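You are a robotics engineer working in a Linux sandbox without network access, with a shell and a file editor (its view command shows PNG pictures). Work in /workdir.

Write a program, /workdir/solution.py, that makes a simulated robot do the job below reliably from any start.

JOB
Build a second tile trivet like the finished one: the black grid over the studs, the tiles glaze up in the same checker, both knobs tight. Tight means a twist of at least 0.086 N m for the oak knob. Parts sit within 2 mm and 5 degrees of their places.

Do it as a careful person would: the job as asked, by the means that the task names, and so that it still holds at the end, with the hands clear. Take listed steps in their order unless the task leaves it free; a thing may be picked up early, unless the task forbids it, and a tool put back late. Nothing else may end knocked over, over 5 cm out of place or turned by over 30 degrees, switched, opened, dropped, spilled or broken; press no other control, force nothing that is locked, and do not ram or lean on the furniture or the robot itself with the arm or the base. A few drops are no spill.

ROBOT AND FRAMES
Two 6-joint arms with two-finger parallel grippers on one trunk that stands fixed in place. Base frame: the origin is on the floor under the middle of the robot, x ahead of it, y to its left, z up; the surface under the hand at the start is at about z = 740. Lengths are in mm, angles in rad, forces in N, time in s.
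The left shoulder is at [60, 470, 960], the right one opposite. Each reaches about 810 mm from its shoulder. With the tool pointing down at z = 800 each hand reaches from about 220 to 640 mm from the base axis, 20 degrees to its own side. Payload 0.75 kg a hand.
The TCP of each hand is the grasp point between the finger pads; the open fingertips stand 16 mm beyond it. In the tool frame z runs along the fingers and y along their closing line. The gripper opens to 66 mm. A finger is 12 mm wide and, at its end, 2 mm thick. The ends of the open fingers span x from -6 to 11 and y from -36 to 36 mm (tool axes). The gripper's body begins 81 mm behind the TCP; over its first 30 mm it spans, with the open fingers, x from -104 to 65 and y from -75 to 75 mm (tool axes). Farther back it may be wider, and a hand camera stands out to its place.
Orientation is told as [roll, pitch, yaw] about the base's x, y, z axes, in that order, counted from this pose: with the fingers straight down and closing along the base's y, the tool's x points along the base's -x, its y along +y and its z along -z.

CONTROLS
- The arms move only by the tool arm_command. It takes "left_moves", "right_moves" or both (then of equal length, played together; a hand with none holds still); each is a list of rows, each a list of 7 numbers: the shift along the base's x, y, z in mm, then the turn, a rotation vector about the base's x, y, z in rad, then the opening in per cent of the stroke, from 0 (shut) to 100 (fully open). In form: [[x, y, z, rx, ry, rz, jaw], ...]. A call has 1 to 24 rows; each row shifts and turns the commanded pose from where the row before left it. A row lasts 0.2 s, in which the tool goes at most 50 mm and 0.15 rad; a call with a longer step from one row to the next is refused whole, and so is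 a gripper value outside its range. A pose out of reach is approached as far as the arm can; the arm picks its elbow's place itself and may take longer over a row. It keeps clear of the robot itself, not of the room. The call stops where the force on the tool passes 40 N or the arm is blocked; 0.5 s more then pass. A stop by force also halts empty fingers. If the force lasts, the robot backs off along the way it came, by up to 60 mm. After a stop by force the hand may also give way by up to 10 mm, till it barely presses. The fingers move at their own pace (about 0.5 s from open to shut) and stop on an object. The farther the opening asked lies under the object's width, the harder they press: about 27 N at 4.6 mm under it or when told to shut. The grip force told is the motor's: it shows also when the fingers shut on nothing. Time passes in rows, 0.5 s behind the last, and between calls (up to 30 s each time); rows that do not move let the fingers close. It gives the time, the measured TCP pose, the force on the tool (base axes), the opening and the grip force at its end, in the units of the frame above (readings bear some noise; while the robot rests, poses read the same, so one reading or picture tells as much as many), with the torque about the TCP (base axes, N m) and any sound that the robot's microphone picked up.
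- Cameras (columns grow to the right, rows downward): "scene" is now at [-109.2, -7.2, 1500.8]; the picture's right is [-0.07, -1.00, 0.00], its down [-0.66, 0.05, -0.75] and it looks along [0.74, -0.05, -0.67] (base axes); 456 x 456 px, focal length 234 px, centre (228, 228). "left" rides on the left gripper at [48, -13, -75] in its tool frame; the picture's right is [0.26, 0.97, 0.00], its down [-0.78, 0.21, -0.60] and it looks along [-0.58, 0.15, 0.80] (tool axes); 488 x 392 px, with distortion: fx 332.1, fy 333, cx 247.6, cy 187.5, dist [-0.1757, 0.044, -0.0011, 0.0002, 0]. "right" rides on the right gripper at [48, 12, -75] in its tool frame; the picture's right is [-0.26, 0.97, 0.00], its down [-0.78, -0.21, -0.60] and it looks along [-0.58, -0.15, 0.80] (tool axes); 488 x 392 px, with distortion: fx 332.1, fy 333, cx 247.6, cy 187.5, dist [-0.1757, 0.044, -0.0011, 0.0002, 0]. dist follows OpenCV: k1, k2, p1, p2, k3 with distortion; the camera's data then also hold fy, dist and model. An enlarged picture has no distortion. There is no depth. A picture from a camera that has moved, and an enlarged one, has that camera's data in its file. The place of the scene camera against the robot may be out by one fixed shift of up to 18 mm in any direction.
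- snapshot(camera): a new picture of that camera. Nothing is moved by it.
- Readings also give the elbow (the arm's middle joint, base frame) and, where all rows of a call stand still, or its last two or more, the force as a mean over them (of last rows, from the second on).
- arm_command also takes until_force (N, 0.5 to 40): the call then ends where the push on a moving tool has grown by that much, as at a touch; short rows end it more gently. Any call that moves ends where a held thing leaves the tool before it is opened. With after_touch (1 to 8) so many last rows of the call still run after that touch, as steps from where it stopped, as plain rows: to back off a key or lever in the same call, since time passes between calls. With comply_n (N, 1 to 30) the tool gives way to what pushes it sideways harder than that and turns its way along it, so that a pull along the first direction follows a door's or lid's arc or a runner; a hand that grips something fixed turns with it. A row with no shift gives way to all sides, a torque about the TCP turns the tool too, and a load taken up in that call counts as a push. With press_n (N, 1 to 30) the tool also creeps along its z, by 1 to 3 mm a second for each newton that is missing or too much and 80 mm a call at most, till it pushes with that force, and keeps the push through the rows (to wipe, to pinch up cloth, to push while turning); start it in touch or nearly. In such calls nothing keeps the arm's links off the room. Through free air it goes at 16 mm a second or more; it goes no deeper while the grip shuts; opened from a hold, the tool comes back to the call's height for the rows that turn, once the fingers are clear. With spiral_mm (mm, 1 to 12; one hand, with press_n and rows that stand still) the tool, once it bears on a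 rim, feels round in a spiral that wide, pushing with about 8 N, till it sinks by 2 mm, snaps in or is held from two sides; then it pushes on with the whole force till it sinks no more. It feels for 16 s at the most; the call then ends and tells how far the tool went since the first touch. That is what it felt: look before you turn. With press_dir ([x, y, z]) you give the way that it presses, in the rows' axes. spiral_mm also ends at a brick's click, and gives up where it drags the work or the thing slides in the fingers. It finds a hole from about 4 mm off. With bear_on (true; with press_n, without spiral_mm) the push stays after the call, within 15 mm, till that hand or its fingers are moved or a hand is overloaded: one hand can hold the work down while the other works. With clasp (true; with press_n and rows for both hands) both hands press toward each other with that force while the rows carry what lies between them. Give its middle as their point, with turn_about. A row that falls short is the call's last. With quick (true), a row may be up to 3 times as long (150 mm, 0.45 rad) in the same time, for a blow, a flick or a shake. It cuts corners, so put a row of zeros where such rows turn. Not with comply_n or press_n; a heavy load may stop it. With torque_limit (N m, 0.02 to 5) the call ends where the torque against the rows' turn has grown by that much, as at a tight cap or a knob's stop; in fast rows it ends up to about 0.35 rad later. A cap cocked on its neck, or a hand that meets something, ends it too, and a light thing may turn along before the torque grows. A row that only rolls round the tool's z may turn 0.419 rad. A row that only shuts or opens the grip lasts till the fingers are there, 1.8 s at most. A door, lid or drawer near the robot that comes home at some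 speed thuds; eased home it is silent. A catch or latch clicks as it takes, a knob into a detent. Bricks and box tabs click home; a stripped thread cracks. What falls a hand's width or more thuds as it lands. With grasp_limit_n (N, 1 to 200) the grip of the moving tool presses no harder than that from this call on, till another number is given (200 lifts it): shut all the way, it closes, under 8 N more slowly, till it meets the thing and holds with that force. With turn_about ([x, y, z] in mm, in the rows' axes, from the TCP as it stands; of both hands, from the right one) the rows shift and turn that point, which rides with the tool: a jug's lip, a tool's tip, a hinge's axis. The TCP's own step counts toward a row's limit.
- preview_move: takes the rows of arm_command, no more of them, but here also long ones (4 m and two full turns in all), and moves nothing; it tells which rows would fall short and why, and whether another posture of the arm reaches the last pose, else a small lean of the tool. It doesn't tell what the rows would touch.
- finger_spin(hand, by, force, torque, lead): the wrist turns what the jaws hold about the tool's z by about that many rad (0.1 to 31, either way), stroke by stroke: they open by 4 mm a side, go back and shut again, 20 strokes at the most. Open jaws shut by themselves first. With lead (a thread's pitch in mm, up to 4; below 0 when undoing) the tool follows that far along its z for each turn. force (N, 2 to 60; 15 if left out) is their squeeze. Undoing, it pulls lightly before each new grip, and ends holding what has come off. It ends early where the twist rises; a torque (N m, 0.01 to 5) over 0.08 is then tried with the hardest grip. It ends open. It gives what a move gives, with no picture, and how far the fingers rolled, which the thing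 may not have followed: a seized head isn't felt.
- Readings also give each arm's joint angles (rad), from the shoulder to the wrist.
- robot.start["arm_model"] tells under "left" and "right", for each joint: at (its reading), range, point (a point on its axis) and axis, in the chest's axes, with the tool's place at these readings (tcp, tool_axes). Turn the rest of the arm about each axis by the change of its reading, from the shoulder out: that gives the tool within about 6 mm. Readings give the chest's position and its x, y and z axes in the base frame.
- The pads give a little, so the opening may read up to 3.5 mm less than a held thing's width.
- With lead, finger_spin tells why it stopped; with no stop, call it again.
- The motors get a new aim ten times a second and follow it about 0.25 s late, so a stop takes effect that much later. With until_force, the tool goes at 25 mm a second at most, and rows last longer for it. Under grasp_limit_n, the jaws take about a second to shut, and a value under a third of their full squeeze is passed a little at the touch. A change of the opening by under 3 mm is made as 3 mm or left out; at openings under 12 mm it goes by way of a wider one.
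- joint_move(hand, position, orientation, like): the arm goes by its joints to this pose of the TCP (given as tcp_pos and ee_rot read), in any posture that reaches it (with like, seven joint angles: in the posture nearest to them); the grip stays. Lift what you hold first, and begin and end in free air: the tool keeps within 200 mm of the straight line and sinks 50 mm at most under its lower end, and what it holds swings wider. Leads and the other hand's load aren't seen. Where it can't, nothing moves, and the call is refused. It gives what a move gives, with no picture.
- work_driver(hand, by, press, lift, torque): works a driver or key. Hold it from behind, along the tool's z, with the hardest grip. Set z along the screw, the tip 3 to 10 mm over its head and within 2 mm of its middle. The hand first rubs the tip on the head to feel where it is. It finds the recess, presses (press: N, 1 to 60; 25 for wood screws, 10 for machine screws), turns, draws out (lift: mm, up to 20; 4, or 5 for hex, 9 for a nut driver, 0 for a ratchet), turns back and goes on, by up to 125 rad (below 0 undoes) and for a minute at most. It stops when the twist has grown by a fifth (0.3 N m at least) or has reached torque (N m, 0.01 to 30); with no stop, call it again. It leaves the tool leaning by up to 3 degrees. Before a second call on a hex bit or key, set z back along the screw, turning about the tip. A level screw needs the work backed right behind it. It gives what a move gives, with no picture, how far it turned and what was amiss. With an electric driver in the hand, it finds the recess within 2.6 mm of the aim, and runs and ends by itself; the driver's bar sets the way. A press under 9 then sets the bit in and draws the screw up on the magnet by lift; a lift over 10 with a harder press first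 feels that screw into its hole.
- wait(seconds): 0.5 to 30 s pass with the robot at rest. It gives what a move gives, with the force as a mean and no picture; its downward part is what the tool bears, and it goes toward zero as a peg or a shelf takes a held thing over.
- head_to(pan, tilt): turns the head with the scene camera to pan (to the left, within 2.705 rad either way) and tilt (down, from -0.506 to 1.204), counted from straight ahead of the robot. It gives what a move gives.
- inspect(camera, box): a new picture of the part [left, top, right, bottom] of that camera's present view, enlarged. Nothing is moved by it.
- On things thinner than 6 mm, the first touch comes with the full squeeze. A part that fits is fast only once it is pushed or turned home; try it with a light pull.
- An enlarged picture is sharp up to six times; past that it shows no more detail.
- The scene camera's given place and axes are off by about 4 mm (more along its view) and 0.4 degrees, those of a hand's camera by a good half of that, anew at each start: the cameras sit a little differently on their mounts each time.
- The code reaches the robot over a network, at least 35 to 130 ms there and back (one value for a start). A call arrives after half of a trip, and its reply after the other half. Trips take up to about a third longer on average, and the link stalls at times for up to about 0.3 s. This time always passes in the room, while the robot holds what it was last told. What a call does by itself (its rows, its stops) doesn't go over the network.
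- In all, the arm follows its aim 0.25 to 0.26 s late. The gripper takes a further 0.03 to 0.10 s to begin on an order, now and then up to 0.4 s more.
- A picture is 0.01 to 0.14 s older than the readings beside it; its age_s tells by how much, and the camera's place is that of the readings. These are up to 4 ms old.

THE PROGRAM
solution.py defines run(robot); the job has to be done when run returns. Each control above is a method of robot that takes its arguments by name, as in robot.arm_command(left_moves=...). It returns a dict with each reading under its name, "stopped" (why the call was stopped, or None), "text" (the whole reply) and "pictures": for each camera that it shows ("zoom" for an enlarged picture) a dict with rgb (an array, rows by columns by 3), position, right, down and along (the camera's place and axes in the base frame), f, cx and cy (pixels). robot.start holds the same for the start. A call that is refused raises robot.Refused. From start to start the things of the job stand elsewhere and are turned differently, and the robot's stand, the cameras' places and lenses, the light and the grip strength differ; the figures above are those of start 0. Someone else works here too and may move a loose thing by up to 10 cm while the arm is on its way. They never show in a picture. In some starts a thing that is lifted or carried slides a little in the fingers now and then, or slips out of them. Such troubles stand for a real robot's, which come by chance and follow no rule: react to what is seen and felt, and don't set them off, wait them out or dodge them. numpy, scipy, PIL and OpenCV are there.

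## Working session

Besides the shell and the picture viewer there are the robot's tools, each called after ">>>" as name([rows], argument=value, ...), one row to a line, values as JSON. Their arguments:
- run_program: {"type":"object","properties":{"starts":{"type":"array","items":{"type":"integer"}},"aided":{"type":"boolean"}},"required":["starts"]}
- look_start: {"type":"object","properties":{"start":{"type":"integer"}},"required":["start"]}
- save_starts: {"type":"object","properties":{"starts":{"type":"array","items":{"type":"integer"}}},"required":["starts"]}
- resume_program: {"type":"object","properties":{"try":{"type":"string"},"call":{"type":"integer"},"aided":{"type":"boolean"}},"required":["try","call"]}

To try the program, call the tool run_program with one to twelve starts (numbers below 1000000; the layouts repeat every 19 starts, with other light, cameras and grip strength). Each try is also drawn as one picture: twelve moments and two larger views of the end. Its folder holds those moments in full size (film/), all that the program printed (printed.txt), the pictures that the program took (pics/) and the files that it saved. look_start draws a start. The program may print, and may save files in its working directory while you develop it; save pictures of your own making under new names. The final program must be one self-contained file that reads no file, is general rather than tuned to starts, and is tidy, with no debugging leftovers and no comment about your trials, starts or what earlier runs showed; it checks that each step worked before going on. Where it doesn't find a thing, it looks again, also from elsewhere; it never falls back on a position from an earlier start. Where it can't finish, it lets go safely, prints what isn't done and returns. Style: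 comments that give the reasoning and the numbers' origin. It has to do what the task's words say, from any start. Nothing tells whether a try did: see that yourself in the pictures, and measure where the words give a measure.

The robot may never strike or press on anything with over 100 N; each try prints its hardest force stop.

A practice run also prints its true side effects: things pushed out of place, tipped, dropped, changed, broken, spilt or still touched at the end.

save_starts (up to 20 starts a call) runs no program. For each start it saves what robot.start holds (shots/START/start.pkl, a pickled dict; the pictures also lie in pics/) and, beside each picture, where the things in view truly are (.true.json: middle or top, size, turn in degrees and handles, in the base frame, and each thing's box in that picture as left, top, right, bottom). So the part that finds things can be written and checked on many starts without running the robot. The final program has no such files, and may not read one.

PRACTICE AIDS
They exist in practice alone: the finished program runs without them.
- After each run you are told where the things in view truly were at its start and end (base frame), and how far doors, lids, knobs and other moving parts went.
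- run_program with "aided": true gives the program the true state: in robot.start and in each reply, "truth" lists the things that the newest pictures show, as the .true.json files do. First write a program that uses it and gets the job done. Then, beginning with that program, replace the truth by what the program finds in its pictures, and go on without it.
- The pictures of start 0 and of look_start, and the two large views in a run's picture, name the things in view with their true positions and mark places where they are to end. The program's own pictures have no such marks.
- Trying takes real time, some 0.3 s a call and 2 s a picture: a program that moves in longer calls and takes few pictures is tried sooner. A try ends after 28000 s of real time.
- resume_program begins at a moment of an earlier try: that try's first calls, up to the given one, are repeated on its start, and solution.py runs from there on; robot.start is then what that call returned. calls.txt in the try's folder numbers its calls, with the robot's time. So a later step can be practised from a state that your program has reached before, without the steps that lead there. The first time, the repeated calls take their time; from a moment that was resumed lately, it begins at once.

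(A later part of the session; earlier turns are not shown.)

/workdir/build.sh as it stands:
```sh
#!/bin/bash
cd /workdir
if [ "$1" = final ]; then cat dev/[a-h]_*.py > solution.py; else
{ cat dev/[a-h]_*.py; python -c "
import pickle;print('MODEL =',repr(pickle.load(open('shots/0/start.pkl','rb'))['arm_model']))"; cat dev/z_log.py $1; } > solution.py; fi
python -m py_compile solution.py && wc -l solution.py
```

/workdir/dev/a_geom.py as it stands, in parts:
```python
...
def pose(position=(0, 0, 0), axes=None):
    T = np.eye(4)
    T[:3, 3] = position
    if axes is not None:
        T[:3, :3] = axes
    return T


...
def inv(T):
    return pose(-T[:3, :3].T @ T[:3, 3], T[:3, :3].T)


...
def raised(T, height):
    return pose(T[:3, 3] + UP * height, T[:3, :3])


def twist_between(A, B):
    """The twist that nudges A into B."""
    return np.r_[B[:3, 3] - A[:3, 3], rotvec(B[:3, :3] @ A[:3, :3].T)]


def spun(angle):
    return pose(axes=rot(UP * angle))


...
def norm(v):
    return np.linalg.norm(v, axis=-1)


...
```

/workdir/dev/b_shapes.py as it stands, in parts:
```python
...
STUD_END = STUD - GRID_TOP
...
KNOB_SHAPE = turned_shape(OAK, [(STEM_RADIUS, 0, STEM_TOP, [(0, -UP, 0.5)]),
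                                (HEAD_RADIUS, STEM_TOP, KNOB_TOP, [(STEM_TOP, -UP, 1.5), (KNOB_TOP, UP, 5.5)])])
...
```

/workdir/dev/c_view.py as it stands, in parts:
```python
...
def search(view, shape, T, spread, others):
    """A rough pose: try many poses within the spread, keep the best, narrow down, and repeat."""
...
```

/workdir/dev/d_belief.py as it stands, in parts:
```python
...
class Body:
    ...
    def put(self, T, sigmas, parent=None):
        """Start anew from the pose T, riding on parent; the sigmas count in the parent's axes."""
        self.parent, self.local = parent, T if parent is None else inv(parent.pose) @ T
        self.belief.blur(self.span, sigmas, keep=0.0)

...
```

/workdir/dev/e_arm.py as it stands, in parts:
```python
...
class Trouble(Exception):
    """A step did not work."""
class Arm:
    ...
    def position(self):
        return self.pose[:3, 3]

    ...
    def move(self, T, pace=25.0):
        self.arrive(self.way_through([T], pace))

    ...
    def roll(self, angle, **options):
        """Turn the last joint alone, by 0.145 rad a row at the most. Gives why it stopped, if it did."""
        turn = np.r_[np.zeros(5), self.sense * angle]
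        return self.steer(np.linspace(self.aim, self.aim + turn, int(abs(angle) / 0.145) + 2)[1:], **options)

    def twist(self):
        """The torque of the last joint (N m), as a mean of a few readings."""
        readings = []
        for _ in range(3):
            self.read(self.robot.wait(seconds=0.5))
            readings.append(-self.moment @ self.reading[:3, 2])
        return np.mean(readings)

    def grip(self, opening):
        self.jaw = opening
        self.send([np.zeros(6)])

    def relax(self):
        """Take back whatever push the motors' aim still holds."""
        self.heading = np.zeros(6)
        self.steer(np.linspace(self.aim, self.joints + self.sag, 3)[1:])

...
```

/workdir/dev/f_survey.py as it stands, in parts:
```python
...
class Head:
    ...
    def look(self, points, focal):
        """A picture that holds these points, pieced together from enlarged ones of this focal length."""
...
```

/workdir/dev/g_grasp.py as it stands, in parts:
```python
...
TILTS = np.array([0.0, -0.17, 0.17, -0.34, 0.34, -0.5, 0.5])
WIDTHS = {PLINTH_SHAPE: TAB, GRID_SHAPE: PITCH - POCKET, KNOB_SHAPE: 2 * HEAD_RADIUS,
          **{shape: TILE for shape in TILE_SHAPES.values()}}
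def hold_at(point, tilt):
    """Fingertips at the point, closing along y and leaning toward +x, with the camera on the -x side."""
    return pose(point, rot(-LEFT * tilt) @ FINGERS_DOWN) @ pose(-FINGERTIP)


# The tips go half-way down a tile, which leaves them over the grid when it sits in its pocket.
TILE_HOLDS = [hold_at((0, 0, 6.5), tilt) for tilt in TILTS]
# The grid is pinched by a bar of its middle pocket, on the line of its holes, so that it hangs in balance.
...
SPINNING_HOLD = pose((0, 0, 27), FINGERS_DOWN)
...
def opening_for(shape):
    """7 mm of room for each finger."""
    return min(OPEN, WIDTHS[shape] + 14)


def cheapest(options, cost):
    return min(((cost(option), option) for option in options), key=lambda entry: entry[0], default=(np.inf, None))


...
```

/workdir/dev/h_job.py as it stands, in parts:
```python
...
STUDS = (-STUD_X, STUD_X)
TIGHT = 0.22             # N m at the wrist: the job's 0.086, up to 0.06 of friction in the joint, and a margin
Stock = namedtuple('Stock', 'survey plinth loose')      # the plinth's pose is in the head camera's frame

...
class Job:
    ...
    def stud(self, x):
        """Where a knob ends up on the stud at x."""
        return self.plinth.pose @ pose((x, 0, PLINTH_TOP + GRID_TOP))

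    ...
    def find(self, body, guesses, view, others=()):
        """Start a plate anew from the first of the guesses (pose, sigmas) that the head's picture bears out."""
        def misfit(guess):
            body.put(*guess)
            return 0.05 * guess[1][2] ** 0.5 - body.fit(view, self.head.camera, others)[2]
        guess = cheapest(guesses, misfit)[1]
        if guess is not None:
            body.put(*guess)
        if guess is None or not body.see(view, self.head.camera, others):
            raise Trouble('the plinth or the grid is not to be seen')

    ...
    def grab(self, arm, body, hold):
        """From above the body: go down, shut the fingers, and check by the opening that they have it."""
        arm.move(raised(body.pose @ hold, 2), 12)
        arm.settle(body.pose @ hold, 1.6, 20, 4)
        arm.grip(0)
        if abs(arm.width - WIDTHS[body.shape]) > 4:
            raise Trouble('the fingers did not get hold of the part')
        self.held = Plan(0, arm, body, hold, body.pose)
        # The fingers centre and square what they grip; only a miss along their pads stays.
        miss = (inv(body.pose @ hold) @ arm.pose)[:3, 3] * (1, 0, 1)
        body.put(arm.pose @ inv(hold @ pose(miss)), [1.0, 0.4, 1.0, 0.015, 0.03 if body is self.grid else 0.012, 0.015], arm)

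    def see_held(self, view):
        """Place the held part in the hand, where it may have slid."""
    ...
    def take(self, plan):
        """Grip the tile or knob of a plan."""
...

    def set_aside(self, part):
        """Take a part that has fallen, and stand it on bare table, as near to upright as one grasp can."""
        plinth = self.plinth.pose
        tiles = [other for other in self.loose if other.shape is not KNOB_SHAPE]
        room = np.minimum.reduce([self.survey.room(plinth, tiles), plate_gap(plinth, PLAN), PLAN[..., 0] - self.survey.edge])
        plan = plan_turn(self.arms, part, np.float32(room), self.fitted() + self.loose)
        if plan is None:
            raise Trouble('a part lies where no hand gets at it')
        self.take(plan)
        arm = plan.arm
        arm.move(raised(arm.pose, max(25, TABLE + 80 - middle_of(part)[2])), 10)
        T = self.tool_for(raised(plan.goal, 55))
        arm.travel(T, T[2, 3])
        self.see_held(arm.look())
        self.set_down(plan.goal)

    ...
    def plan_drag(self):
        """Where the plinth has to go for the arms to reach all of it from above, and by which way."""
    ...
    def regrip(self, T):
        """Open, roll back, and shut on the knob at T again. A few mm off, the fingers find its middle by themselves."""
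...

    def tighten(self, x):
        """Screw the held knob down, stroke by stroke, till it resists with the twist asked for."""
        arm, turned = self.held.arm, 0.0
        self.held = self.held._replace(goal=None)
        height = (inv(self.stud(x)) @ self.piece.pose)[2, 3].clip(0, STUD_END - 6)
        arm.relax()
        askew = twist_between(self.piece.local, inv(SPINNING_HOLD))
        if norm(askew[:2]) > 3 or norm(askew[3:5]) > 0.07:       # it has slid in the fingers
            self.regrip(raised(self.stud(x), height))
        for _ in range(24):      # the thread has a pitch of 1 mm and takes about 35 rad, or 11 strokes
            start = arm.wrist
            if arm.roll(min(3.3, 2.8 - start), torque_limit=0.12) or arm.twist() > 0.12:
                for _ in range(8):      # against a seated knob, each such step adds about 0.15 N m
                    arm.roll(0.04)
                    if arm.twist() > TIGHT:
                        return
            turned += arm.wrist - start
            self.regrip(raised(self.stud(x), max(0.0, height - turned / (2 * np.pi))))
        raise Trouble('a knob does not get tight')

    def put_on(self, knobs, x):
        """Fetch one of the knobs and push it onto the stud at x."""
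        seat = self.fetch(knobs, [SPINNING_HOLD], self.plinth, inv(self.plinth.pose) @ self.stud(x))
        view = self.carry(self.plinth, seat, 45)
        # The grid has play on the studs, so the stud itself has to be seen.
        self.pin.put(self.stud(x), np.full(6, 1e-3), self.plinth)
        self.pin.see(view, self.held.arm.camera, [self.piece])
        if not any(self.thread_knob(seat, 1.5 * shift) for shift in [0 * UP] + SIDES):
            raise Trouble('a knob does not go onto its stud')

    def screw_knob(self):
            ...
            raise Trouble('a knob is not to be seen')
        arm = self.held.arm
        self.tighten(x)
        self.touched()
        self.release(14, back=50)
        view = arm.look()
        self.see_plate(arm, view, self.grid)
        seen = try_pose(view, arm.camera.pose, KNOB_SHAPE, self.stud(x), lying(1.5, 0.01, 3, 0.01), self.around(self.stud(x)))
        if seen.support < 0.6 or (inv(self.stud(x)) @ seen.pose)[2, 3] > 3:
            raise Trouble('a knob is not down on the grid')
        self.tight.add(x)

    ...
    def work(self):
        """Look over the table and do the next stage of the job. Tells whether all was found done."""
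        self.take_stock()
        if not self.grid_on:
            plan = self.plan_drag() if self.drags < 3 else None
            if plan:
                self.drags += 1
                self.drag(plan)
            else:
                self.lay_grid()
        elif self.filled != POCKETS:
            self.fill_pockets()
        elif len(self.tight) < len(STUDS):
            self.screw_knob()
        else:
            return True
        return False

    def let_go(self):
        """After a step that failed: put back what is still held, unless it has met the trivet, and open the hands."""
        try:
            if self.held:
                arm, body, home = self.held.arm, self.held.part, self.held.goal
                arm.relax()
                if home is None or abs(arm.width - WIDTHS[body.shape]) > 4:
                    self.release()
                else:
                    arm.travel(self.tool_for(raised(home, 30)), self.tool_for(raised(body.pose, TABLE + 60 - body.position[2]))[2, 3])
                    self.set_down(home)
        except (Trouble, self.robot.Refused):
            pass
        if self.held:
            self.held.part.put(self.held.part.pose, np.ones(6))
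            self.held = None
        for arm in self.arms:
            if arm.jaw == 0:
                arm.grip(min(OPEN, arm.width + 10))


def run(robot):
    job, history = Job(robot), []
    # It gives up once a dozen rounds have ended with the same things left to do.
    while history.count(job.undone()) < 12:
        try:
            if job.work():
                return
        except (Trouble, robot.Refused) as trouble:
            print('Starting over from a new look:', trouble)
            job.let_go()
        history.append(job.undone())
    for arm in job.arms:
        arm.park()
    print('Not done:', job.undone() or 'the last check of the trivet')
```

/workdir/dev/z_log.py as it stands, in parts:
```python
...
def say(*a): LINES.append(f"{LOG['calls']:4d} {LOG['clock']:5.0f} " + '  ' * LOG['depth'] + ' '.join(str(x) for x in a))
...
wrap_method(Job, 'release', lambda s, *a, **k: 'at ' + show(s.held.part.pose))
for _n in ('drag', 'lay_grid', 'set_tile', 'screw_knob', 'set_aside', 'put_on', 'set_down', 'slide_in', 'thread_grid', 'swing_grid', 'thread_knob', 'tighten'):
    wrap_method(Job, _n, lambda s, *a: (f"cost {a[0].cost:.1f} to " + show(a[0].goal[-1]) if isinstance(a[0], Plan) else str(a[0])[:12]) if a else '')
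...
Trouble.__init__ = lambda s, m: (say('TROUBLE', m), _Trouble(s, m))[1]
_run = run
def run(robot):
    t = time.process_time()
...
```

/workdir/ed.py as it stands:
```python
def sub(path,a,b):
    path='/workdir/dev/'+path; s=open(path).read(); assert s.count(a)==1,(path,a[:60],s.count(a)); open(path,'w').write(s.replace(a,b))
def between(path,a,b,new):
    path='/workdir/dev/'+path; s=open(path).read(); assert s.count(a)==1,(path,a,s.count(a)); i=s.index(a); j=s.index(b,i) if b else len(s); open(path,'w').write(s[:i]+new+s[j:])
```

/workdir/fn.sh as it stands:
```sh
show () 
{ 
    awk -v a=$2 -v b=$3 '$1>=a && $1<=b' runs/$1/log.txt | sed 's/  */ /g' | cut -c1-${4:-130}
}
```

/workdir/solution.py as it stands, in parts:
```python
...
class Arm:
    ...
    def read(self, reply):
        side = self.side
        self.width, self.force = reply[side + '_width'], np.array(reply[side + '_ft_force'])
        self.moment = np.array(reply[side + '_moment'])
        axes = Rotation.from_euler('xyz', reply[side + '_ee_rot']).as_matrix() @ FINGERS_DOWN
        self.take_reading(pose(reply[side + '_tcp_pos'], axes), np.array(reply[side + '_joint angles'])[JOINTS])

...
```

```bash
cd /workdir && . ./fn.sh; show 036_start35 383 430 150 | grep -v "see grid" | head -40; echo ....; show 036_start35 440 596 130 | grep -v "see grid" | grep -v "grip: 41" | tail -72
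```

```text
 384 746 travel: right miss[ 0.1 -0.6 -2.5] [-0.4 -0. 0.2] F[ -8. -11. 1.]
 385 746 stance green 0.99 off[-6. -4. 5.] [421. -21.8 763.3] yaw3.5 tilt11.1 
 385 746 gather: g[422 -22 770]t11
 385 746 set_aside Sighting(sha
 385 746 turn cost 1.1 right lean -4>-9 [421. -21.8 763.3] yaw-176.5 tilt11.1 -> [ 440.7 -490. 742. ] yaw0.0 tilt5.7 3s
 387 761 travel: right miss[ 0.8 -1.6 -0.6] [-0.3 0.2 -0. ] F[-11. -13. 1.]
 389 763 see green 0.93 d1.9/3.3 [422.3 -22.5 763.5] yaw-177.2 tilt8.8
 389 763 grab right green tilt-6 q[ 0.91 0.9 0.96 -0.04 1.23 -2.29]
 390 765 settle: True miss[-0.9 -0.2 0.8] [ 0.2 -0.1 0.2] F[3. 3. 3.]
 391 766 grip: 0 -> 39.1
 394 779 travel: right miss[ 2.1 -1.3 2.4] [-0.3 -0.6 0.2] F[10. 0. -5.]
 395 779 see green 1.00 d2.5/0.6 held [ 7.5 0. 23.6] yaw-179.8 tilt164.5
 395 779 set_down [[ 1. 
 397 783 settle: True miss[-0.2 0.7 0.6] [-0. -0.2 -0.1] F[-2. 0. 3.]
 398 784 push: miss[-0.4 0.4 1. ] [ 0.2 0.2 -0.1] F[-9. 0. 4.]
 398 784 release at [ 440.2 -489.6 740.9] yaw-0.1 tilt5.5
 399 786 grip: 54 -> 54.1
 400 788 take_stock 
 411 791 check head (-1, -1) False 0.54 xy2.2 z1.0 t4.5 y0.6 
 411 791 check head (-1, 0) True 1.00 xy0.4 z0.4 t0.3 y0.1 
 411 791 check head (-1, 1) True 0.90 xy0.2 z0.4 t0.4 y0.4 
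 411 791 check head (0, -1) True 1.00 xy1.4 z0.7 t0.5 y-0.2 
 411 791 check head (0, 0) True 0.93 xy0.3 z0.2 t0.6 y-0.2 
 411 791 check head (0, 1) True 1.00 xy1.0 z0.9 t0.7 y-0.0 
 411 791 check head (1, -1) True 0.99 xy1.2 z-0.2 t0.4 y0.1 
 411 791 check head (1, 0) True 1.00 xy1.1 z0.2 t0.8 y0.5 
 411 791 check head (1, 1) True 0.97 xy1.2 z0.2 t0.7 y0.8 
 411 791 take_stock: edge 258.0 on True filled 8 loose g[ 440 -484 744]0.81 k[ 507 -403 738]0.96 k[ 387 -395 741]0.94
 411 791 gather 1
 411 791 gather: g[ 440 -484 751]t0
 411 791 set_tile (-1, -1)
 412 804 travel: right miss[-1.8 -3.1 -0.8] [-0. -0. 0.3] F[-10. -0. 2.]
 413 804 stance green 0.96 off[ 0. -6. -5.] [ 439.7 -489.6 739.4] yaw-0.3 tilt0.0 
 415 807 see green 1.00 d0.7/0.1 [ 439.4 -489.5 739.3] yaw-0.3 tilt0.0
 415 807 grab right green tilt-19 q[-0.04 0.63 1.65 -0.01 1.22 -0.04]
 416 809 settle: True miss[0.5 0.7 2.3] [ 0.1 0.1 -0.2] F[1. 0. 4.]
 417 810 grip: 0 -> 39.0
 420 823 travel: right miss[-3.6 1.4 -2.1] [-0.2 0. 0.6] F[-2. -4. 2.]
 421 823 see green 1.00 d0.2/1.0 held [ 9.5 0.5 22.4] yaw179.5 tilt160.3
 421 823 slide_in [[ -1. -0.
....
 471 911 grip: 0 -> 28.3
 472 916 roll: 3.30 False lag 0.003 M-0.02 w28.3 at[370. -73.9 800.5]
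 475 920 twist: 0.013 last 0.030 tilt 0.7
 477 927 roll: -3.31 False lag -0.011 M-0.06 w40.4 at[370.9 -74.3 801.2]
 479 930 settle: True miss[-1. 0.1 -0.4] [ 0. 0.1 -0.1] F[-6. -9. 3.]
 481 932 grip: 0 -> 28.3
 482 938 roll: 3.30 False lag 0.006 M0.06 w28.3 at[368.5 -74.4 796.7]
 485 942 twist: 0.089 last 0.080 tilt 0.5
 487 950 roll: -3.31 False lag -0.017 M-0.02 w40.4 at[370.7 -75.2 796.8]
 488 951 grip: 0 -> 28.3
 489 959 roll: 3.30 False lag -0.002 M0.03 w28.3 at[368.8 -74.1 796.4]
 492 963 twist: -0.009 last -0.029 tilt 0.2
 494 970 roll: -3.31 False lag -0.013 M-0.05 w40.4 at[370.8 -74.6 796.4]
 495 971 grip: 0 -> 28.5
 496 977 roll: 3.30 False lag 0.002 M-0.02 w28.5 at[367.8 -73.3 796.3]
 499 981 twist: -0.015 last -0.009 tilt 0.2
 501 988 roll: -3.30 False lag -0.002 M0.05 w40.5 at[370.7 -73.8 797.5]
 502 989 grip: 0 -> 28.3
 503 997 roll: 3.30 False lag 0.003 M0.0 w28.3 at[368.7 -73.7 797.2]
 506 1001 twist: -0.009 last 0.012 tilt 0.4
 508 1008 roll: -3.30 False lag -0.009 M0.02 w40.4 at[369.4 -75.7 796.5]
 509 1010 grip: 0 -> 28.5
 510 1016 roll: 3.30 False lag 0.004 M0.01 w28.5 at[367.7 -73.4 796.1]
 513 1020 twist: -0.019 last -0.009 tilt 0.3
 515 1026 roll: -3.30 False lag -0.008 M0.05 w40.5 at[370.6 -73.4 797.2]
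 516 1028 grip: 0 -> 28.3
 517 1034 roll: 3.30 False lag 0.005 M-0.02 w28.3 at[368.7 -73.2 796.4]
 520 1038 twist: 0.004 last 0.011 tilt 0.2
 522 1045 roll: -3.30 False lag -0.011 M0.02 w40.4 at[370.1 -74.9 796.7]
 523 1046 grip: 0 -> 28.3
 524 1054 roll: 3.30 False lag -0.000 M0.02 w28.3 at[367.4 -73.2 796.6]
 527 1060 twist: 0.011 last 0.001 tilt 0.3
 529 1067 roll: -3.30 False lag -0.014 M-0.04 w40.4 at[371. -75. 796.7]
 530 1068 grip: 0 -> 28.3
 531 1075 roll: 3.30 False lag 0.004 M-0.01 w28.3 at[366.4 -73. 796.4]
 534 1079 twist: 0.018 last 0.001 tilt 0.6
 536 1086 roll: -3.29 False lag -0.007 M0.02 w40.4 at[370.2 -74.4 796.4]
 537 1088 grip: 0 -> 28.3
 538 1095 roll: 3.30 False lag 0.006 M-0.03 w28.3 at[368.6 -72.8 796.5]
 541 1099 twist: -0.009 last -0.009 tilt 0.3
 543 1106 roll: -3.30 False lag -0.014 M-0.03 w40.4 at[370.8 -75.4 796.5]
 544 1107 grip: 0 -> 28.3
 545 1112 >> arm_command stopped in row 14 (right hand): the torque grew by the amount asked; the commanded pose is now the measur
 545 1112 roll: 3.30 True lag -0.004 M-0.23 w28.3 at[367.6 -75. 796.3]
 546 1113 roll: 0.04 False lag 0.040 M0.05 w28.3 at[367.7 -75. 796.3]
 549 1117 twist: 0.038 last 0.032 tilt 0.6
 550 1118 roll: 0.04 False lag 0.060 M0.31 w28.3 at[367.6 -75. 796.3]
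 553 1122 twist: 0.195 last 0.179 tilt 0.6
 554 1123 roll: 0.04 False lag 0.059 M0.23 w28.3 at[367.4 -75. 796.3]
 557 1127 twist: 0.168 last 0.110 tilt 0.6
 558 1128 roll: 0.04 False lag 0.061 M0.24 w28.3 at[366.8 -75.1 796.4]
 561 1132 twist: 0.142 last 0.082 tilt 0.7
 562 1133 roll: 0.04 False lag 0.055 M0.26 w28.3 at[366.7 -75. 796.4]
 565 1137 twist: 0.192 last 0.185 tilt 0.7
 566 1138 roll: 0.04 False lag 0.048 M0.16 w28.3 at[366.6 -75. 796.4]
 569 1142 twist: 0.115 last 0.092 tilt 0.6
 570 1143 roll: 0.04 False lag 0.050 M0.19 w28.3 at[366.4 -74.9 796.4]
 573 1147 twist: 0.131 last 0.092 tilt 0.7
 574 1148 roll: 0.04 False lag 0.052 M0.22 w28.3 at[366.1 -75.1 796.4]
 577 1152 twist: 0.151 last 0.127 tilt 0.6
 579 1157 roll: -2.15 False lag 0.028 M0.0 w40.2 at[366. -75.9 796.2]
 580 1159 settle: True miss[-0.3 -0.8 -0.4] [-0.1 0.3 -0.1] F[-8. -9. 2.]
 582 1161 grip: 0 -> 28.2
 583 1162 >> arm_command stopped in row 3 (right hand): the torque grew by the amount asked; the commanded pose is now the measure
 583 1162 roll: 3.30 True lag -0.004 M-0.26 w27.6 at[373.8 -77.8 792.1]
 584 1164 roll: 0.04 False lag 0.041 M0.16 w27.6 at[373.8 -77.8 792.1]
 587 1168 twist: 0.089 last 0.079 tilt 0.2
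 588 1168 roll: 0.04 False lag 0.040 M0.15 w27.4 at[374.1 -78.2 792.1]
 591 1172 twist: 0.176 last 0.170 tilt 0.3
 592 1174 roll: 0.04 False lag 0.041 M0.17 w27.1 at[374.2 -78.8 791.9]
 595 1177 twist: 0.165 last 0.158 tilt 0.3
 596 1178 roll: 0.04 False lag 0.040 M0.06 w26.8 at[374.3 -79.5 792. ]
```

```bash
cd /workdir && python3 - <<'E'
import re,glob,numpy as np
for f in sorted(glob.glob('/workdir/runs/036_start*/log.txt')):
    s=f.split('/')[3]+' '
    for l in open(f):
        if ' tighten' in l: s+='\n   T:'
        m=re.search(r'roll: (\S+) (\w+) lag (\S+) M(\S+) w(\S+)',l)
        if m and float(m[1])>0.1: s+=' S' if m[2]=='True' else ' s'
        if m and m[1]=='0.04': s+=f' [{m[3][2:]}]'
        m=re.search(r'twist: (\S+) last (\S+)',l)
        if m: s+='%d'%(100*float(m[1]))
        m=re.search(r'knob check (.*)',l)
        if m: s+=' check '+m[1]
        m=re.search(r'see grid .*yaw(\S+)',l)
        if m and 'T:' in s: s+=' y'+m[1]
        if 'TROUBLE' in l and 'T:' in s: s+=' TROUBLE'
    print(s)
E
grep -h "gripper_force\|grip force" runs/036_start35/*.txt | head -3; ls runs/036_start35 | grep -v "^d0"
```

```text
036_start23 
   T: s10 s-6 s-7 s7 s-5 s-5 s-4 s10 s-4 s9 s-5 S [034]12 [034]14 [034]14 [041]16 [047]20 [048]21 [047]20 [047]18 S [026]16 [057]25 y89.5 check 0.77 [0.24 0.25 0.09]  y89.6 y89.6 y89.6 y89.6 y89.6 y89.5
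   T: s11 s-1 s8 s10 s8 s9 s7 s7 s1 s-2 s9 s6 S [046]3 [078]21 [069]17 [075]19 [079]21 [077]21 [078]22 y89.5 check 0.93 [-0.16  0.01 -1.08]  y89.5 y89.5
036_start24 
   T: s8 s1 s3 s1 s3 s2 s1 s1 s6 s0 s-2 S [035]5 [066]30 y90.8 check 0.80 [ 0.61 -0.68 -0.06]  y91.0 y91.0 y91.0 y91.0 y91.0 y91.0
   T: s4 s5 s10 s8 s10 s3 s7 s10 s11 s5 s9 S [045]2 [080]28 y91.6 check 0.79 [-0.24 -0.29  0.13]  y91.4 y91.4
036_start25 
036_start26 
   T: s-3 s5 s5 s9 s8 s9 s7 s0 s0 s0 s-2 S [032]5 [035]12 [032]12 [040]19 [038]12 [046]25 y90.4 check 0.76 [0.12 0.52 0.56]  y90.4 y90.4 y90.4 y90.4 y90.4 y90.7
   T: s-1 s7 s0 s0 s2 s4 s0 s8 s4 s3 s3 s2 S [057]12 [078]23 y91.6 check 0.78 [-0.31 -0.27 -0.72]  y91.4 y91.5
036_start30 
   T: s4 s4 s0 s6 s0 s4 s3 s1 s2 s5 s0 S [046]6 [054]18 [058]16 [064]20 [068]24 y90.0 check 0.76 [0.27 0.16 0.26]  y89.9 y89.9 y89.9 y89.9 y89.9 y89.9
   T: s-3 s6 s1 s6 s0 s2 s3 s4 s9 s3 s2 s4 S [039]3 [070]29 y90.4 check 0.87 [ 0.15 -0.5  -0.8 ]  y90.3 y90.3
036_start31 
   T: s0 s0 s3 s1 s5 s6 s3 s-2 s3 s0 s-1 S [046]9 [060]16 [073]24 y92.0 check 0.83 [ 0.39  0.24 -0.15]  y91.9 y91.9 y91.9 y91.9 y91.9 y92.2
   T: s4 s3 s-4 s3 s-4 s-3 s0 s-4 s2 s-5 s-4 S [035]3 [071]27 y92.4 check 0.82 [-0.08 -0.41 -0.27]  y92.3 y92.3
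036_start33 
036_start34 
   T: s7 s9 s-1 s0 s5 s4 s8 s10 s9 s7 s1 S [045]5 [053]10 [064]23 y89.4 check 0.79 [ 1.28 -0.13 -0.32]  y89.4 y89.4 y89.4 y89.4 y89.4 y89.4
   T: s1 s6 s5 s0 s5 s3 s2 s-1 s3 s1 s1 s5 S [036]10 [055]23 y89.4 check 0.69 [ 0.27  0.07 -0.45]  y89.3 y89.4
036_start35 
   T: s1 s1 s8 s0 s-1 s0 s-1 s0 s1 s1 s0 S [040]3 [060]19 [059]16 [061]14 [055]19 [048]11 [050]13 [052]15 S [041]8 [040]17 [041]16 [040]9 [042]8 [048]11 [043]4 [045]9 S [009]1 [007]6 [005]0 [017]11 [014]11 [019]12 [023]11 [020]13 TROUBLE y90.5 y90.5 y90.5
   T: S [041]9 [055]22 y90.5 check 0.85 [0.71 0.11 0.38]  y90.5 y90.4 y90.4 y90.5 y90.5 y90.4
   T: s-5 s5 s0 s-3 s-3 s0 s7 s-5 s6 s0 s-1 S [041]10 [068]15 [072]15 [078]26 y90.5 check 0.82 [-0.02 -0.34  0.3 ]  y90.2 y90.2
036_start36 
   T: s-1 s-3 s12 s-2 s0 s2 s-2 s4 s1 s10 s0 s1 S [053]8 [077]16 [073]18 [078]20 [079]24 y89.2 check 0.78 [ 0.12  0.18 -0.32]  y89.2 y89.2 y89.1 y89.2 y89.2 y89.3
   T: s7 s5 s5 s4 s4 s7 s5 s4 s5 s4 s7 s5 S [069]12 [079]16 [090]23 y89.7 check 0.76 [-0.22  0.04 -0.64]  y89.6 y89.5
calls.txt
dump.pkl
film
film.png
log.txt
pics
printed.txt
solution.py
```

```bash
cd /workdir && cat ed.py && python3 - <<'E'
from ed import *
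sub('g_grasp.py','''# The tips go half-way down a tile, which leaves them over the grid when it sits in its pocket.
TILE_HOLDS = [hold_at((0, 0, 6.5), tilt) for tilt in TILTS]''','''# The tips, 9.8 mm wide, have to stay over the grid (5.7 mm) when the tile sits in its pocket: a tip
# that gets in beside the tile jams there. So their lower corners grip 7.4 mm up the tile.
TILE_HOLDS = [hold_at((0, 0, 7.4 + 4.9 * abs(np.sin(tilt))), tilt) for tilt in TILTS]''')
sub('h_job.py','''        arm.move(raised(body.pose @ hold, 2), 12)
''','''        arm.move(raised(body.pose @ hold, 1), 12)
''')
sub('h_job.py','''    def set_aside(self, part):''','''    def mend_grip(self):
        """The arm comes to rest up to 4 mm too high or too low on a tile. If the camera shows that, grip anew."""
        _, arm, piece, hold, _ = self.held
        for _ in range(3):
            self.see_held(arm.look())
            if abs(arm.position[2] - (piece.pose @ hold)[2, 3]) < 1.9:
                return
            arm.grip(opening_for(piece.shape))
            piece.put(piece.pose, np.ones(6))
            self.held = None
            self.grab(arm, piece, hold)

    def set_aside(self, part):''')
sub('h_job.py','''            self.take(plan)
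            plan.arm.move(raised(plan.arm.pose, 30), 10)''','''            self.take(plan)
            if holds is TILE_HOLDS:
                self.mend_grip()
            plan.arm.move(raised(plan.arm.pose, 30), 10)''')
between('h_job.py','    def tighten(self, x):','    def put_on(self','''    def is_tight(self):
        """Turn the held knob on in small steps, and tell whether it has taken the twist asked for."""
        arm, twists = self.held.arm, []
        for _ in range(8):      # against a seated knob, each such step adds up to 0.2 N m
            arm.roll(0.04)
            twists.append(arm.twist())
            if abs(arm.width - WIDTHS[KNOB_SHAPE]) > 4:
                return False
            if twists[-1] > TIGHT:
                return True
        return np.mean(twists[1:]) > SLIPPING

    def tighten(self, x):
        """Screw the held knob down, stroke by stroke, till it is tight."""
        arm, turned = self.held.arm, 0.0
        self.held = self.held._replace(goal=None)
        height = (inv(self.stud(x)) @ self.piece.pose)[2, 3].clip(0, STUD_END - 6)
        arm.relax()
        askew = twist_between(self.piece.local, inv(SPINNING_HOLD))
        if norm(askew[:2]) > 3 or norm(askew[3:5]) > 0.07:       # it has slid in the fingers
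            self.regrip(raised(self.stud(x), height))
        for _ in range(24):      # the thread has a pitch of 1 mm and takes about 35 rad, or 11 strokes
            start = arm.wrist
            if (arm.roll(min(3.3, 2.8 - start), torque_limit=0.12) or arm.twist() > 0.13) and self.is_tight():
                return
            turned += arm.wrist - start
            self.regrip(raised(self.stud(x), max(0.0, height - turned / (2 * np.pi))))
        raise Trouble('a knob does not get tight')

''')
sub('h_job.py','''TIGHT = 0.22             # N m at the wrist: the job's 0.086, up to 0.06 of friction in the joint, and a margin
''','''# The job asks for 0.086 N m. The wrist's friction adds up to 0.12 to one reading and about 0.04 to a mean.
TIGHT, SLIPPING = 0.22, 0.14      # enough as one reading; enough as a mean, where a weak grip slips on the knob
''')
sub('h_job.py','''        guess = cheapest(guesses, misfit)[1]
''','''        # Both ends of a plate look alike; they keep their names, so that pockets and studs do.
        guesses = [(T @ spun(np.pi * (T[:3, 0] @ body.pose[:3, 0] < 0)), sigmas) for T, sigmas in guesses]
        guess = cheapest(guesses, misfit)[1]
''')
sub('h_job.py','''        if not self.grid_on:
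            plan = self.plan_drag()''','''        if self.filled and not self.grid_on:
            raise Trouble('the grid does not lie flat round the tiles')
        if not self.grid_on:
            plan = self.plan_drag()''')
sub('h_job.py',"seen.support < 0.6 or (inv(self.stud(x))","seen.support < 0.55 or (inv(self.stud(x))")
sub('z_log.py',"'thread_knob', 'tighten'):","'thread_knob', 'tighten', 'mend_grip'):")
E
grep -n "def spun" -A4 dev/a_geom.py; sed -n '/^def between/,$p' ed.py; sed -n '/def plan_drag/,/# ---- the grid/p' dev/h_job.py; cat dev/f_survey.py
```

```text
def sub(path,a,b):
    path='/workdir/dev/'+path; s=open(path).read(); assert s.count(a)==1,(path,a[:60],s.count(a)); open(path,'w').write(s.replace(a,b))
def between(path,a,b,new):
    path='/workdir/dev/'+path; s=open(path).read(); assert s.count(a)==1,(path,a,s.count(a)); i=s.index(a); j=s.index(b,i) if b else len(s); open(path,'w').write(s[:i]+new+s[j:])
59:def spun(angle):
60-    return pose(axes=rot(UP * angle))
61-
62-
63-def bearing(v):
def between(path,a,b,new):
    path='/workdir/dev/'+path; s=open(path).read(); assert s.count(a)==1,(path,a,s.count(a)); i=s.index(a); j=s.index(b,i) if b else len(s); open(path,'w').write(s[:i]+new+s[j:])
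    def plan_drag(self):
        """Where the plinth has to go for the arms to reach all of it from above, and by which way."""
        room = np.float32(np.minimum(self.survey.room(self.plinth.pose, self.loose), PLAN[..., 0] - self.survey.edge + 4))
        rim = np.vstack([PLINTH_SHAPE.samples[::3, :3], *PLINTH_SHAPE.corners])
        here = np.r_[self.plinth.position[:2], yaw_of(self.plinth.pose)]
        spots = PLAN[::3, ::3][norm(PLAN[::3, ::3] - here[:2]) < 260]

        def crowding(x, y, yaw):
            """How much is missing of 10 mm of room all round."""
            return max(0.0, 10 - look_up(room, apply(flat_pose(x, y, TABLE, yaw), rim)).min())

        # Crosswise, each stud is near one arm, and the body can come close to the table's edge.
        _, goal = cheapest(spots, lambda spot: max(norm(spot - arm.pivots[1, :2]) for arm in self.arms)
                           + 30 * crowding(*spot, QUARTER))
        turn = wrap(QUARTER - here[2], np.pi)
        if norm(goal - here[:2]) < 20 and abs(turn) < 0.15:
            return None
        options = []
        for yaw in here[2] + np.array([turn, turn - np.copysign(np.pi, turn)]):
            # It turns on the way to some spot that has room for that, and goes straight from there.
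            ways = (np.vstack([np.linspace(here, (*spot, yaw), 9), np.linspace((*spot, yaw), (*goal, yaw), 5)[1:]])
                    for spot in spots[::7] if norm(spot - here[:2]) + norm(spot - goal) < norm(goal - here[:2]) + 60)
            toll, way = cheapest(ways, lambda way: np.mean([crowding(*step) for step in way]) / 2
                                 + norm(np.diff(way[:, :2], axis=0)).sum() / 500)
            poses = [flat_pose(x, y, TABLE, angle) for x, y, angle in way]
            for arm in self.arms:
                for hold in TAB_HOLDS:
                    tools = [T @ hold for T in poses[::2]]
                    cost = toll + 0.3 * abs(yaw - here[2]) + max(effort(arm, T, OPEN) for T in tools)
                    if cost < np.inf and abs(np.diff([arm.posture(T) for T in tools], axis=0)).max() < 2:
                        options.append(Plan(cost, arm, self.plinth, hold, poses))
        return cheapest(options, lambda plan: plan.cost)[1]

    def drag(self, plan):
        """Draw the plinth over the table by one of its tabs."""
        arm, plinth = plan.arm, self.plinth
        self.use(arm)
        arm.jaw = OPEN
        arm.travel(raised(plinth.pose @ plan.hold, 70), CRUISE)
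        self.see_plate(arm, arm.look(), plinth)
        self.grab(arm, plinth, plan.hold)
        self.held = self.held._replace(goal=None)
        arm.push([self.tool_for(raised(T, 2)) for T in plan.goal[1:]], 10)
        arm.settle(self.tool_for(plan.goal[-1]), 3.0, 100, 2)
        self.release(OPEN)

    # ---- the grid
# ---------------------------------------------------------------- the table, seen from the head

CELL = 2.0      # mm, of the plan views; they span all that the arms reach and the finished trivet
PLAN = np.stack(np.meshgrid(np.arange(170, 940, CELL), np.arange(-720, 660, CELL), indexing='ij'), -1)


def ramp(value, low, high):
    return np.clip((value - low) / (high - low), 0, 1).astype(np.float32)


def plate_gap(T, points):
    """How far points lie outside the outline of a plinth or grid at T, seen from above."""
    local = abs((points[..., :2] - T[:2, 3]) @ rot(UP * yaw_of(T))[:2, :2])
    return np.minimum((local - BODY / 2).max(-1), (local - (LENGTH / 2, TAB / 2)).max(-1))


def pocket_pose(T, pocket):
    return T @ pose((PITCH * pocket[0], PITCH * pocket[1], 0))


def look_up(image, points):
    """A plan view's values under these points."""
    return sample(image, ((points[:, :2] - PLAN[0, 0]) / CELL)[None, :, ::-1])[0]


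def peaks(score, least, apart):
    """The cells of the plan that beat all others within so many mm, the best first."""
    left, found = np.where(score > least, score, 0), []
    while left.max() > 0 and len(found) < 40:
        found.append(np.unravel_index(left.argmax(), left.shape))
        left[norm(PLAN - PLAN[found[-1]]) < apart] = 0
    return found


def distinct(sightings):
    """The best first, and without second finds of one part."""
    kept = []
    for seen in sorted(sightings, key=lambda seen: -seen.support):
        if all(norm(middle_of(seen) - middle_of(other)) > 22 for other in kept):
            kept.append(seen)
    return kept


def patch(radius):
    """The points of a square of cells round the origin."""
    steps = np.arange(-radius, radius + 1, CELL)
    return np.stack(np.meshgrid(steps, steps, indexing='ij'), -1)


def stands_out(image, inside, outside):
    kernel = inside / inside.sum() - outside / outside.sum()
    return cv2.filter2D(image, -1, kernel.astype(np.float32))


class Colours:
    """A picture's colours, as logarithms against the grey of the table, which is seen at the given spots.

    On that scale green less blue is 1.05 for the plinth, 0.85 for a knob, 0.5 for a tile's bare
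    underside and 0.35 for a board; green less red is 0.4 for a green tile; the grid's brightness
    is -1.8, and a cream tile differs from the table by 0.1 at the most.
    """

    def __init__(self, view, camera, spots):
        self.view, self.camera = view, camera
        pixels = self.pixels(np.pad(spots, ((0, 0), (0, 1)), constant_values=TABLE))[None, ::5]
        table = sample(view.log, pixels)[sample(view.free, pixels, cv2.INTER_NEAREST) > 0]
        table = table if len(table) else view.log.reshape(-1, 3)
        self.log = view.log - np.median(table[table[:, 2] >= np.percentile(table[:, 2], 55)], 0)
        self.orange, self.green = self.log @ np.float32(ORANGE), self.log @ np.float32(GREEN)
        self.bright = self.log[..., 1].copy()

    def pixels(self, points):
        return self.view.pixels(apply(inv(self.camera.pose), points))

    def kinds(self, points, slack=0.0):
        """Which of a table of points show each material. Slack allows for sheen and for light from the wood nearby."""
        orange, green, bright = (sample(image, self.pixels(points)) for image in (self.orange, self.green, self.bright))
        return {'green': (green > 0.15 - slack) & (bright > -1.3 - 2 * slack) & (orange > -0.15 - slack),
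                'cream': (abs(orange) < 0.22 + slack) & (abs(green) < 0.12 + slack / 2) & (bright > -0.5 - 4 * slack),
                'clay': (abs(orange - 0.5) < 0.15 + slack) & (green < -0.1), 'oak': orange > 0.65}

    def colour_at(self, T, height, radius=10):
        """The material that fills a square so high over the pose T; None if it is mixed."""
        kinds = self.kinds(apply(T @ pose(UP * height), np.pad(patch(radius), ((0, 0), (0, 0), (0, 1)))))
        return next((kind for kind, mask in kinds.items() if mask.mean() > 0.82), None)


def glazed(tile, pictures, others):
    """Give a tile that was found by its outline the glaze and the upper side that explain its faces best.

    Pockets and corners of boards have such outlines too, so the support falls by what stays unexplained or hidden.
    """
    steps = np.linspace(-0.4, 0.4, 5)
    block = np.stack(np.meshgrid(steps, steps, steps), -1).reshape(-1, 3)
    options = [(shape, colour, side) for colour, shape in TILE_SHAPES.items() for side in (1, -1)]
    explained, shown, whole = np.zeros(len(options)), 1e-6, 0.0
    for picture in pictures:
        eye = picture.camera.position
        ray = unit(apply(inv(tile.pose), eye) - centre_of(tile.shape))
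        normals = np.sign(ray) * np.eye(3)      # of the three faces that show
        local = (block * (1 - abs(normals[:, None])) + normals[:, None] / 2) * (TILE, TILE, TILE_TOP)
        points = apply(tile.pose, local + centre_of(tile.shape))
        weights = (abs(ray) * (TILE_TOP, TILE_TOP, TILE))[:, None] * np.ones(len(block))
        whole += weights.sum()
        for other in others:
            into = inv(other.pose)
            weights *= ~other.shape.hides(apply(into, points.reshape(-1, 3)), apply(into, eye)).reshape(3, -1)
        kinds = picture.kinds(points, 0.1)
        explained += [(weights[:2] * kinds[colour][:2]).sum() + weights[2] @ kinds[colour if side * ray[2] > 0 else 'clay'][2]
                      for _, colour, side in options]
        shown += weights.sum()
    shape, _, side = options[explained.argmax()]
    doubt = max(0.0, 0.75 - explained.max() / shown) + max(0.0, 0.7 - shown / whole)
    return Sighting(shape, facing(tile, side * tile.pose[:3, 2]).pose, tile.support - doubt)


def plausible(part, others):
    """Cut the support of a pose that sinks into the table or the other things, or hangs in the air."""
    corners = apply(part.pose, np.vstack(part.shape.corners))
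    points = ((corners + corners[:, None]) / 2).reshape(-1, 3)
    height = points[:, 2].min() - TABLE
    # A part may lie on the grid as well as in its pockets, so the grid counts as a tolerance only.
    gap = min(other.shape.gap(apply(inv(other.pose), points)) for other in others if other.shape.tint != BLACK)
    sunk, hanging = -min(height + 3, gap) - 3, min(height - BOARD, gap - GRID_TOP) - 3
    return part._replace(support=part.support - 0.05 * max(0.0, sunk, hanging))


class Survey(Colours):
    """What one wide, sharp picture of the head camera shows."""

    def __init__(self, view, camera):
        super().__init__(view, camera, PLAN[(abs(PLAN - (510, 0)) < (190, 500)).all(-1)])
        orange, green, bright = (self.plan(cv2.GaussianBlur(image, (0, 0), 1.5), 0)
                                 for image in (self.orange, self.green, self.bright))
        self.bare = (abs(orange) < 0.18) & (abs(green) < 0.12) & (bright > -0.7)
        # The table begins where most of the strip ahead of the robot has its colour for 20 mm on end.
        share = (self.bare & (bright > -0.2))[:, abs(PLAN[0, :, 1]) < 300].mean(1)
        self.edge = PLAN[np.argmax(np.minimum.reduce([share[k:k - 10] for k in range(10)]) > 0.5), 0, 0]

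    def plan(self, image, height, shift=np.eye(4)):
        """The image as seen from above, true for what lies so high over the table."""
        return sample(image, self.pixels(apply(shift, np.dstack([PLAN, np.full(PLAN.shape[:2], TABLE + height)]))))

    def table_near(self, point):
        return PLAN[self.bare & (PLAN[..., 0] > self.edge + 10) & (norm(PLAN - point[:2]) < 180)]

    def plates(self, likeness, height, pockets, least):
        """Rough poses at which the outline of a plinth or grid fits a colour, the best first."""
        image, points, yaws = self.plan(likeness, height), patch(150), np.radians(np.arange(0, 180, 4))
        scores = []
        for yaw in yaws:
            local = points @ rot(UP * yaw)[:2, :2]
            gap = plate_gap(np.eye(4), local)
            hole = pockets & (abs(wrap(local, PITCH)).max(-1) < POCKET / 2) & (abs(local).max(-1) < BODY / 2)
            scores.append(stands_out(image, (gap < 0) & ~hole, hole | (abs(gap - 12) < 8)))
        return [flat_pose(*PLAN[cell], TABLE, yaws[np.argmax([score[cell] for score in scores])])
                for cell in peaks(np.max(scores, 0), least, 150)]

    def plinths(self):
        return self.plates(ramp(self.orange, 0.5, 0.75), PLINTH_TOP / 2, False, 0.55)

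    def grids(self):
        return self.plates(ramp(self.bright, -0.9, -1.4), RAILS + GRID_TOP / 2, True, 0.35)

    def candidates(self, score, least, taken):
        """The peaks of a score that lie on the table and off the plates in taken (pose, margin)."""
        score[PLAN[..., 0] < self.edge] = 0
        for T, margin in taken:
            score[plate_gap(T, PLAN) < margin] = 0
        return [PLAN[cell] for cell in peaks(score, least, 28)]

    def tiles(self, taken):
        # Cream is a little brighter or a little yellower than the bare table round it.
        smooth = cv2.GaussianBlur(self.log, (0, 0), 1.5)
        warm, bare = self.plan(smooth @ np.float32([1.0, 0.0, -0.6]), 18), self.bare.astype(np.float32)
        table = self.plan(smooth @ np.float32([1.0, 0.0, -0.6]), 0)
        warm -= cv2.GaussianBlur(table * bare, (0, 0), 25) / (cv2.GaussianBlur(bare, (0, 0), 25) + 0.01)
        orange, green = (self.plan(smooth @ np.float32(tint), 18) for tint in (ORANGE, GREEN))
        likeness = {'green': ramp(green, 0.1, 0.25),
                    'cream': (0.5 + 0.5 * ramp(warm, 0.01, 0.04)) * ramp(orange, 0.25, 0.18) * ramp(abs(green), 0.15, 0.08)}
        distance, found, least = norm(patch(44)), [], {'green': 0.5, 'cream': 0.68}
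        for colour, image in likeness.items():
            score = stands_out(image, distance < 17, abs(distance - 36) < 7)
            for spot in self.candidates(score, 0.3, taken):
                if self.colour_at(flat_pose(*spot, TABLE, 0), 18) == colour:
                    seen = best_stance(self.view, self.camera.pose, TILE_SHAPES[colour], TILE_STANCES[:2], [np.r_[spot, TABLE + 14]])
                    if (seen.support > least[colour] and upright(seen) and 2 < middle_of(seen)[2] - TABLE < 32
                            and self.colour_at(seen.pose, TILE_TOP, 16) == colour):
                        found.append(seen)
        return distinct(found)

    def knobs(self, taken):
        distance = norm(patch(40))
        score = stands_out(self.plan(ramp(self.orange, 0.5, 0.75), 22), distance < 15, abs(distance - 33) < 6)
        found = [best_stance(self.view, self.camera.pose, KNOB_SHAPE, KNOB_STANCES, [np.r_[spot, TABLE + 20]])
                 for spot in self.candidates(score, 0.55, taken)]
        return distinct(seen for seen in found if seen.support > 0.6)

    def changes(self, before, shift, known):
        """Points at which a part has come to lie, or has gone, since an earlier survey; but for the known parts.

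        The shift takes the trivet back to where it stood then.
        """
        unexplained = np.ones(self.bright.shape, np.float32)
        for part in known:
            corners = self.pixels(apply(part.pose, np.vstack(part.shape.corners)))
            cv2.fillConvexPoly(unexplained, cv2.convexHull(corners.round().astype(np.int32)), 0)
        steps = [difference(self.plan(self.log, 25) - before.plan(before.log, 25, T)) for T in (np.eye(4), shift)]
        # Grain and soft shadows stay under 0.15; a thing that has been nudged leaves only thin lines.
        changed = ramp(np.minimum(*steps), 0.1, 0.25) * self.plan(cv2.erode(unexplained, np.ones((5, 5))), 25)
        score = cv2.GaussianBlur(cv2.morphologyEx(changed, cv2.MORPH_OPEN, np.ones((4, 4))), (0, 0), 6)
        score *= score == cv2.dilate(score, np.ones((9, 9)))
        return [np.r_[spot, TABLE + 25] for spot in self.candidates(score, 0.2, [])]

    def along_ray(self, point, heights):
        """The head tells depth poorly: what it sees at a point may lie at these heights over the table as well."""
        ray = point - self.camera.position
        return [point + ray * (TABLE + height - point[2]) / ray[2] for height in heights]

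    def room(self, plinth, tiles):
        """For each cell, how far off the nearest thing but the plinth is (below 0 inside one)."""
        bare, eye = self.bare | (PLAN[..., 0] < self.edge + 6), self.camera.position
        for height in np.linspace(0, PLINTH_TOP + TILE_TOP, 5):      # the plinth hides some table behind it
            bare |= plate_gap(plinth, PLAN + (eye[:2] - PLAN) * height / (eye[2] - TABLE)) < 5
        bare = cv2.morphologyEx(bare.astype(np.uint8), cv2.MORPH_CLOSE, np.ones((4, 4), np.uint8))
        for tile in tiles:
            bare[norm(PLAN - tile.pose[:2, 3]) < 0.65 * TILE] = 0
        gaps = [cv2.distanceTransform(side, cv2.DIST_L2, 5) * CELL for side in (bare, 1 - bare)]
        return gaps[0] - gaps[1]


def joined(pieces):
    """Pictures side by side, each brought to the exposure of the one before."""
    whole = pieces[0].astype(np.float32)
    for piece in pieces[1:]:
        gain = np.median((whole[:, -3:].mean(1) + 1) / (piece[:, :3].mean(1) + 1), 0)
        whole = np.hstack([whole, piece * gain.astype(np.float32)])
    return whole


class Head:
    """The scene camera. It is aimed once, so that its errors stay the same."""

    def __init__(self, robot, belief):
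        self.robot = robot
        robot.head_to(pan=0.0, tilt=0.95)       # puts the near half of the table mid-picture
        self.wide = View(robot.snapshot(camera='scene')['pictures']['scene'])
        self.camera = Body(belief, self.wide.told, [10.0] * 3 + [0.007] * 3)

    def look(self, points, focal):
        """A picture that holds these points, pieced together from enlarged ones of this focal length."""
        size = len(self.wide.colour)
        side = max(int(size * self.wide.focal[0] / focal), size // 6)
        pixels = np.clip(self.wide.pixels(apply(inv(self.camera.pose), points)), 0, size)
        counts = np.clip(np.ceil(np.ptp(pixels, axis=0) / side), 1, size // side).astype(int)
        left, top = np.clip((pixels.min(0) + pixels.max(0) - counts * side) / 2, 0, size - counts * side)
        pieces = [[self.robot.inspect(camera='scene', box=[u, v, u + side, v + side])['pictures']['zoom']
                   for u in range(int(left), int(left) + counts[0] * side, side)]
                  for v in range(int(top), int(top) + counts[1] * side, side)]
        rows = [joined([piece['rgb'] for piece in row]).swapaxes(0, 1) for row in pieces]
        return View(dict(pieces[0][0], rgb=joined(rows).swapaxes(0, 1)))

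    def survey(self):
        corners = [(*PLAN[i, j], TABLE) for i in (0, -1) for j in (0, -1)]
        return Survey(self.look(corners, 900), self.camera)
```

```bash
cd /workdir && python3 - <<'E'
from ed import *
sub('h_job.py','''        except (Trouble, robot.Refused) as trouble:
            print(''','''        except Exception as trouble:      # whatever it was, the hands are freed and the table is looked over anew
            print(''')
sub('h_job.py','''        except (Trouble, self.robot.Refused):
            pass
''','''        except Exception as trouble:
            print('Letting go where the hand is:', trouble)
''')
sub('z_log.py','''_run = run
''','''_work = Job.work
def work(s):
    try: return _work(s)
    except Trouble: raise
    except Exception: say('EXC', traceback.format_exc()[-600:]); raise
Job.work = work
_run = run
''')
E
./build.sh && python3 -c "
import ast;ast.parse(open('solution.py').read())"
```

```text
2164 solution.py
```

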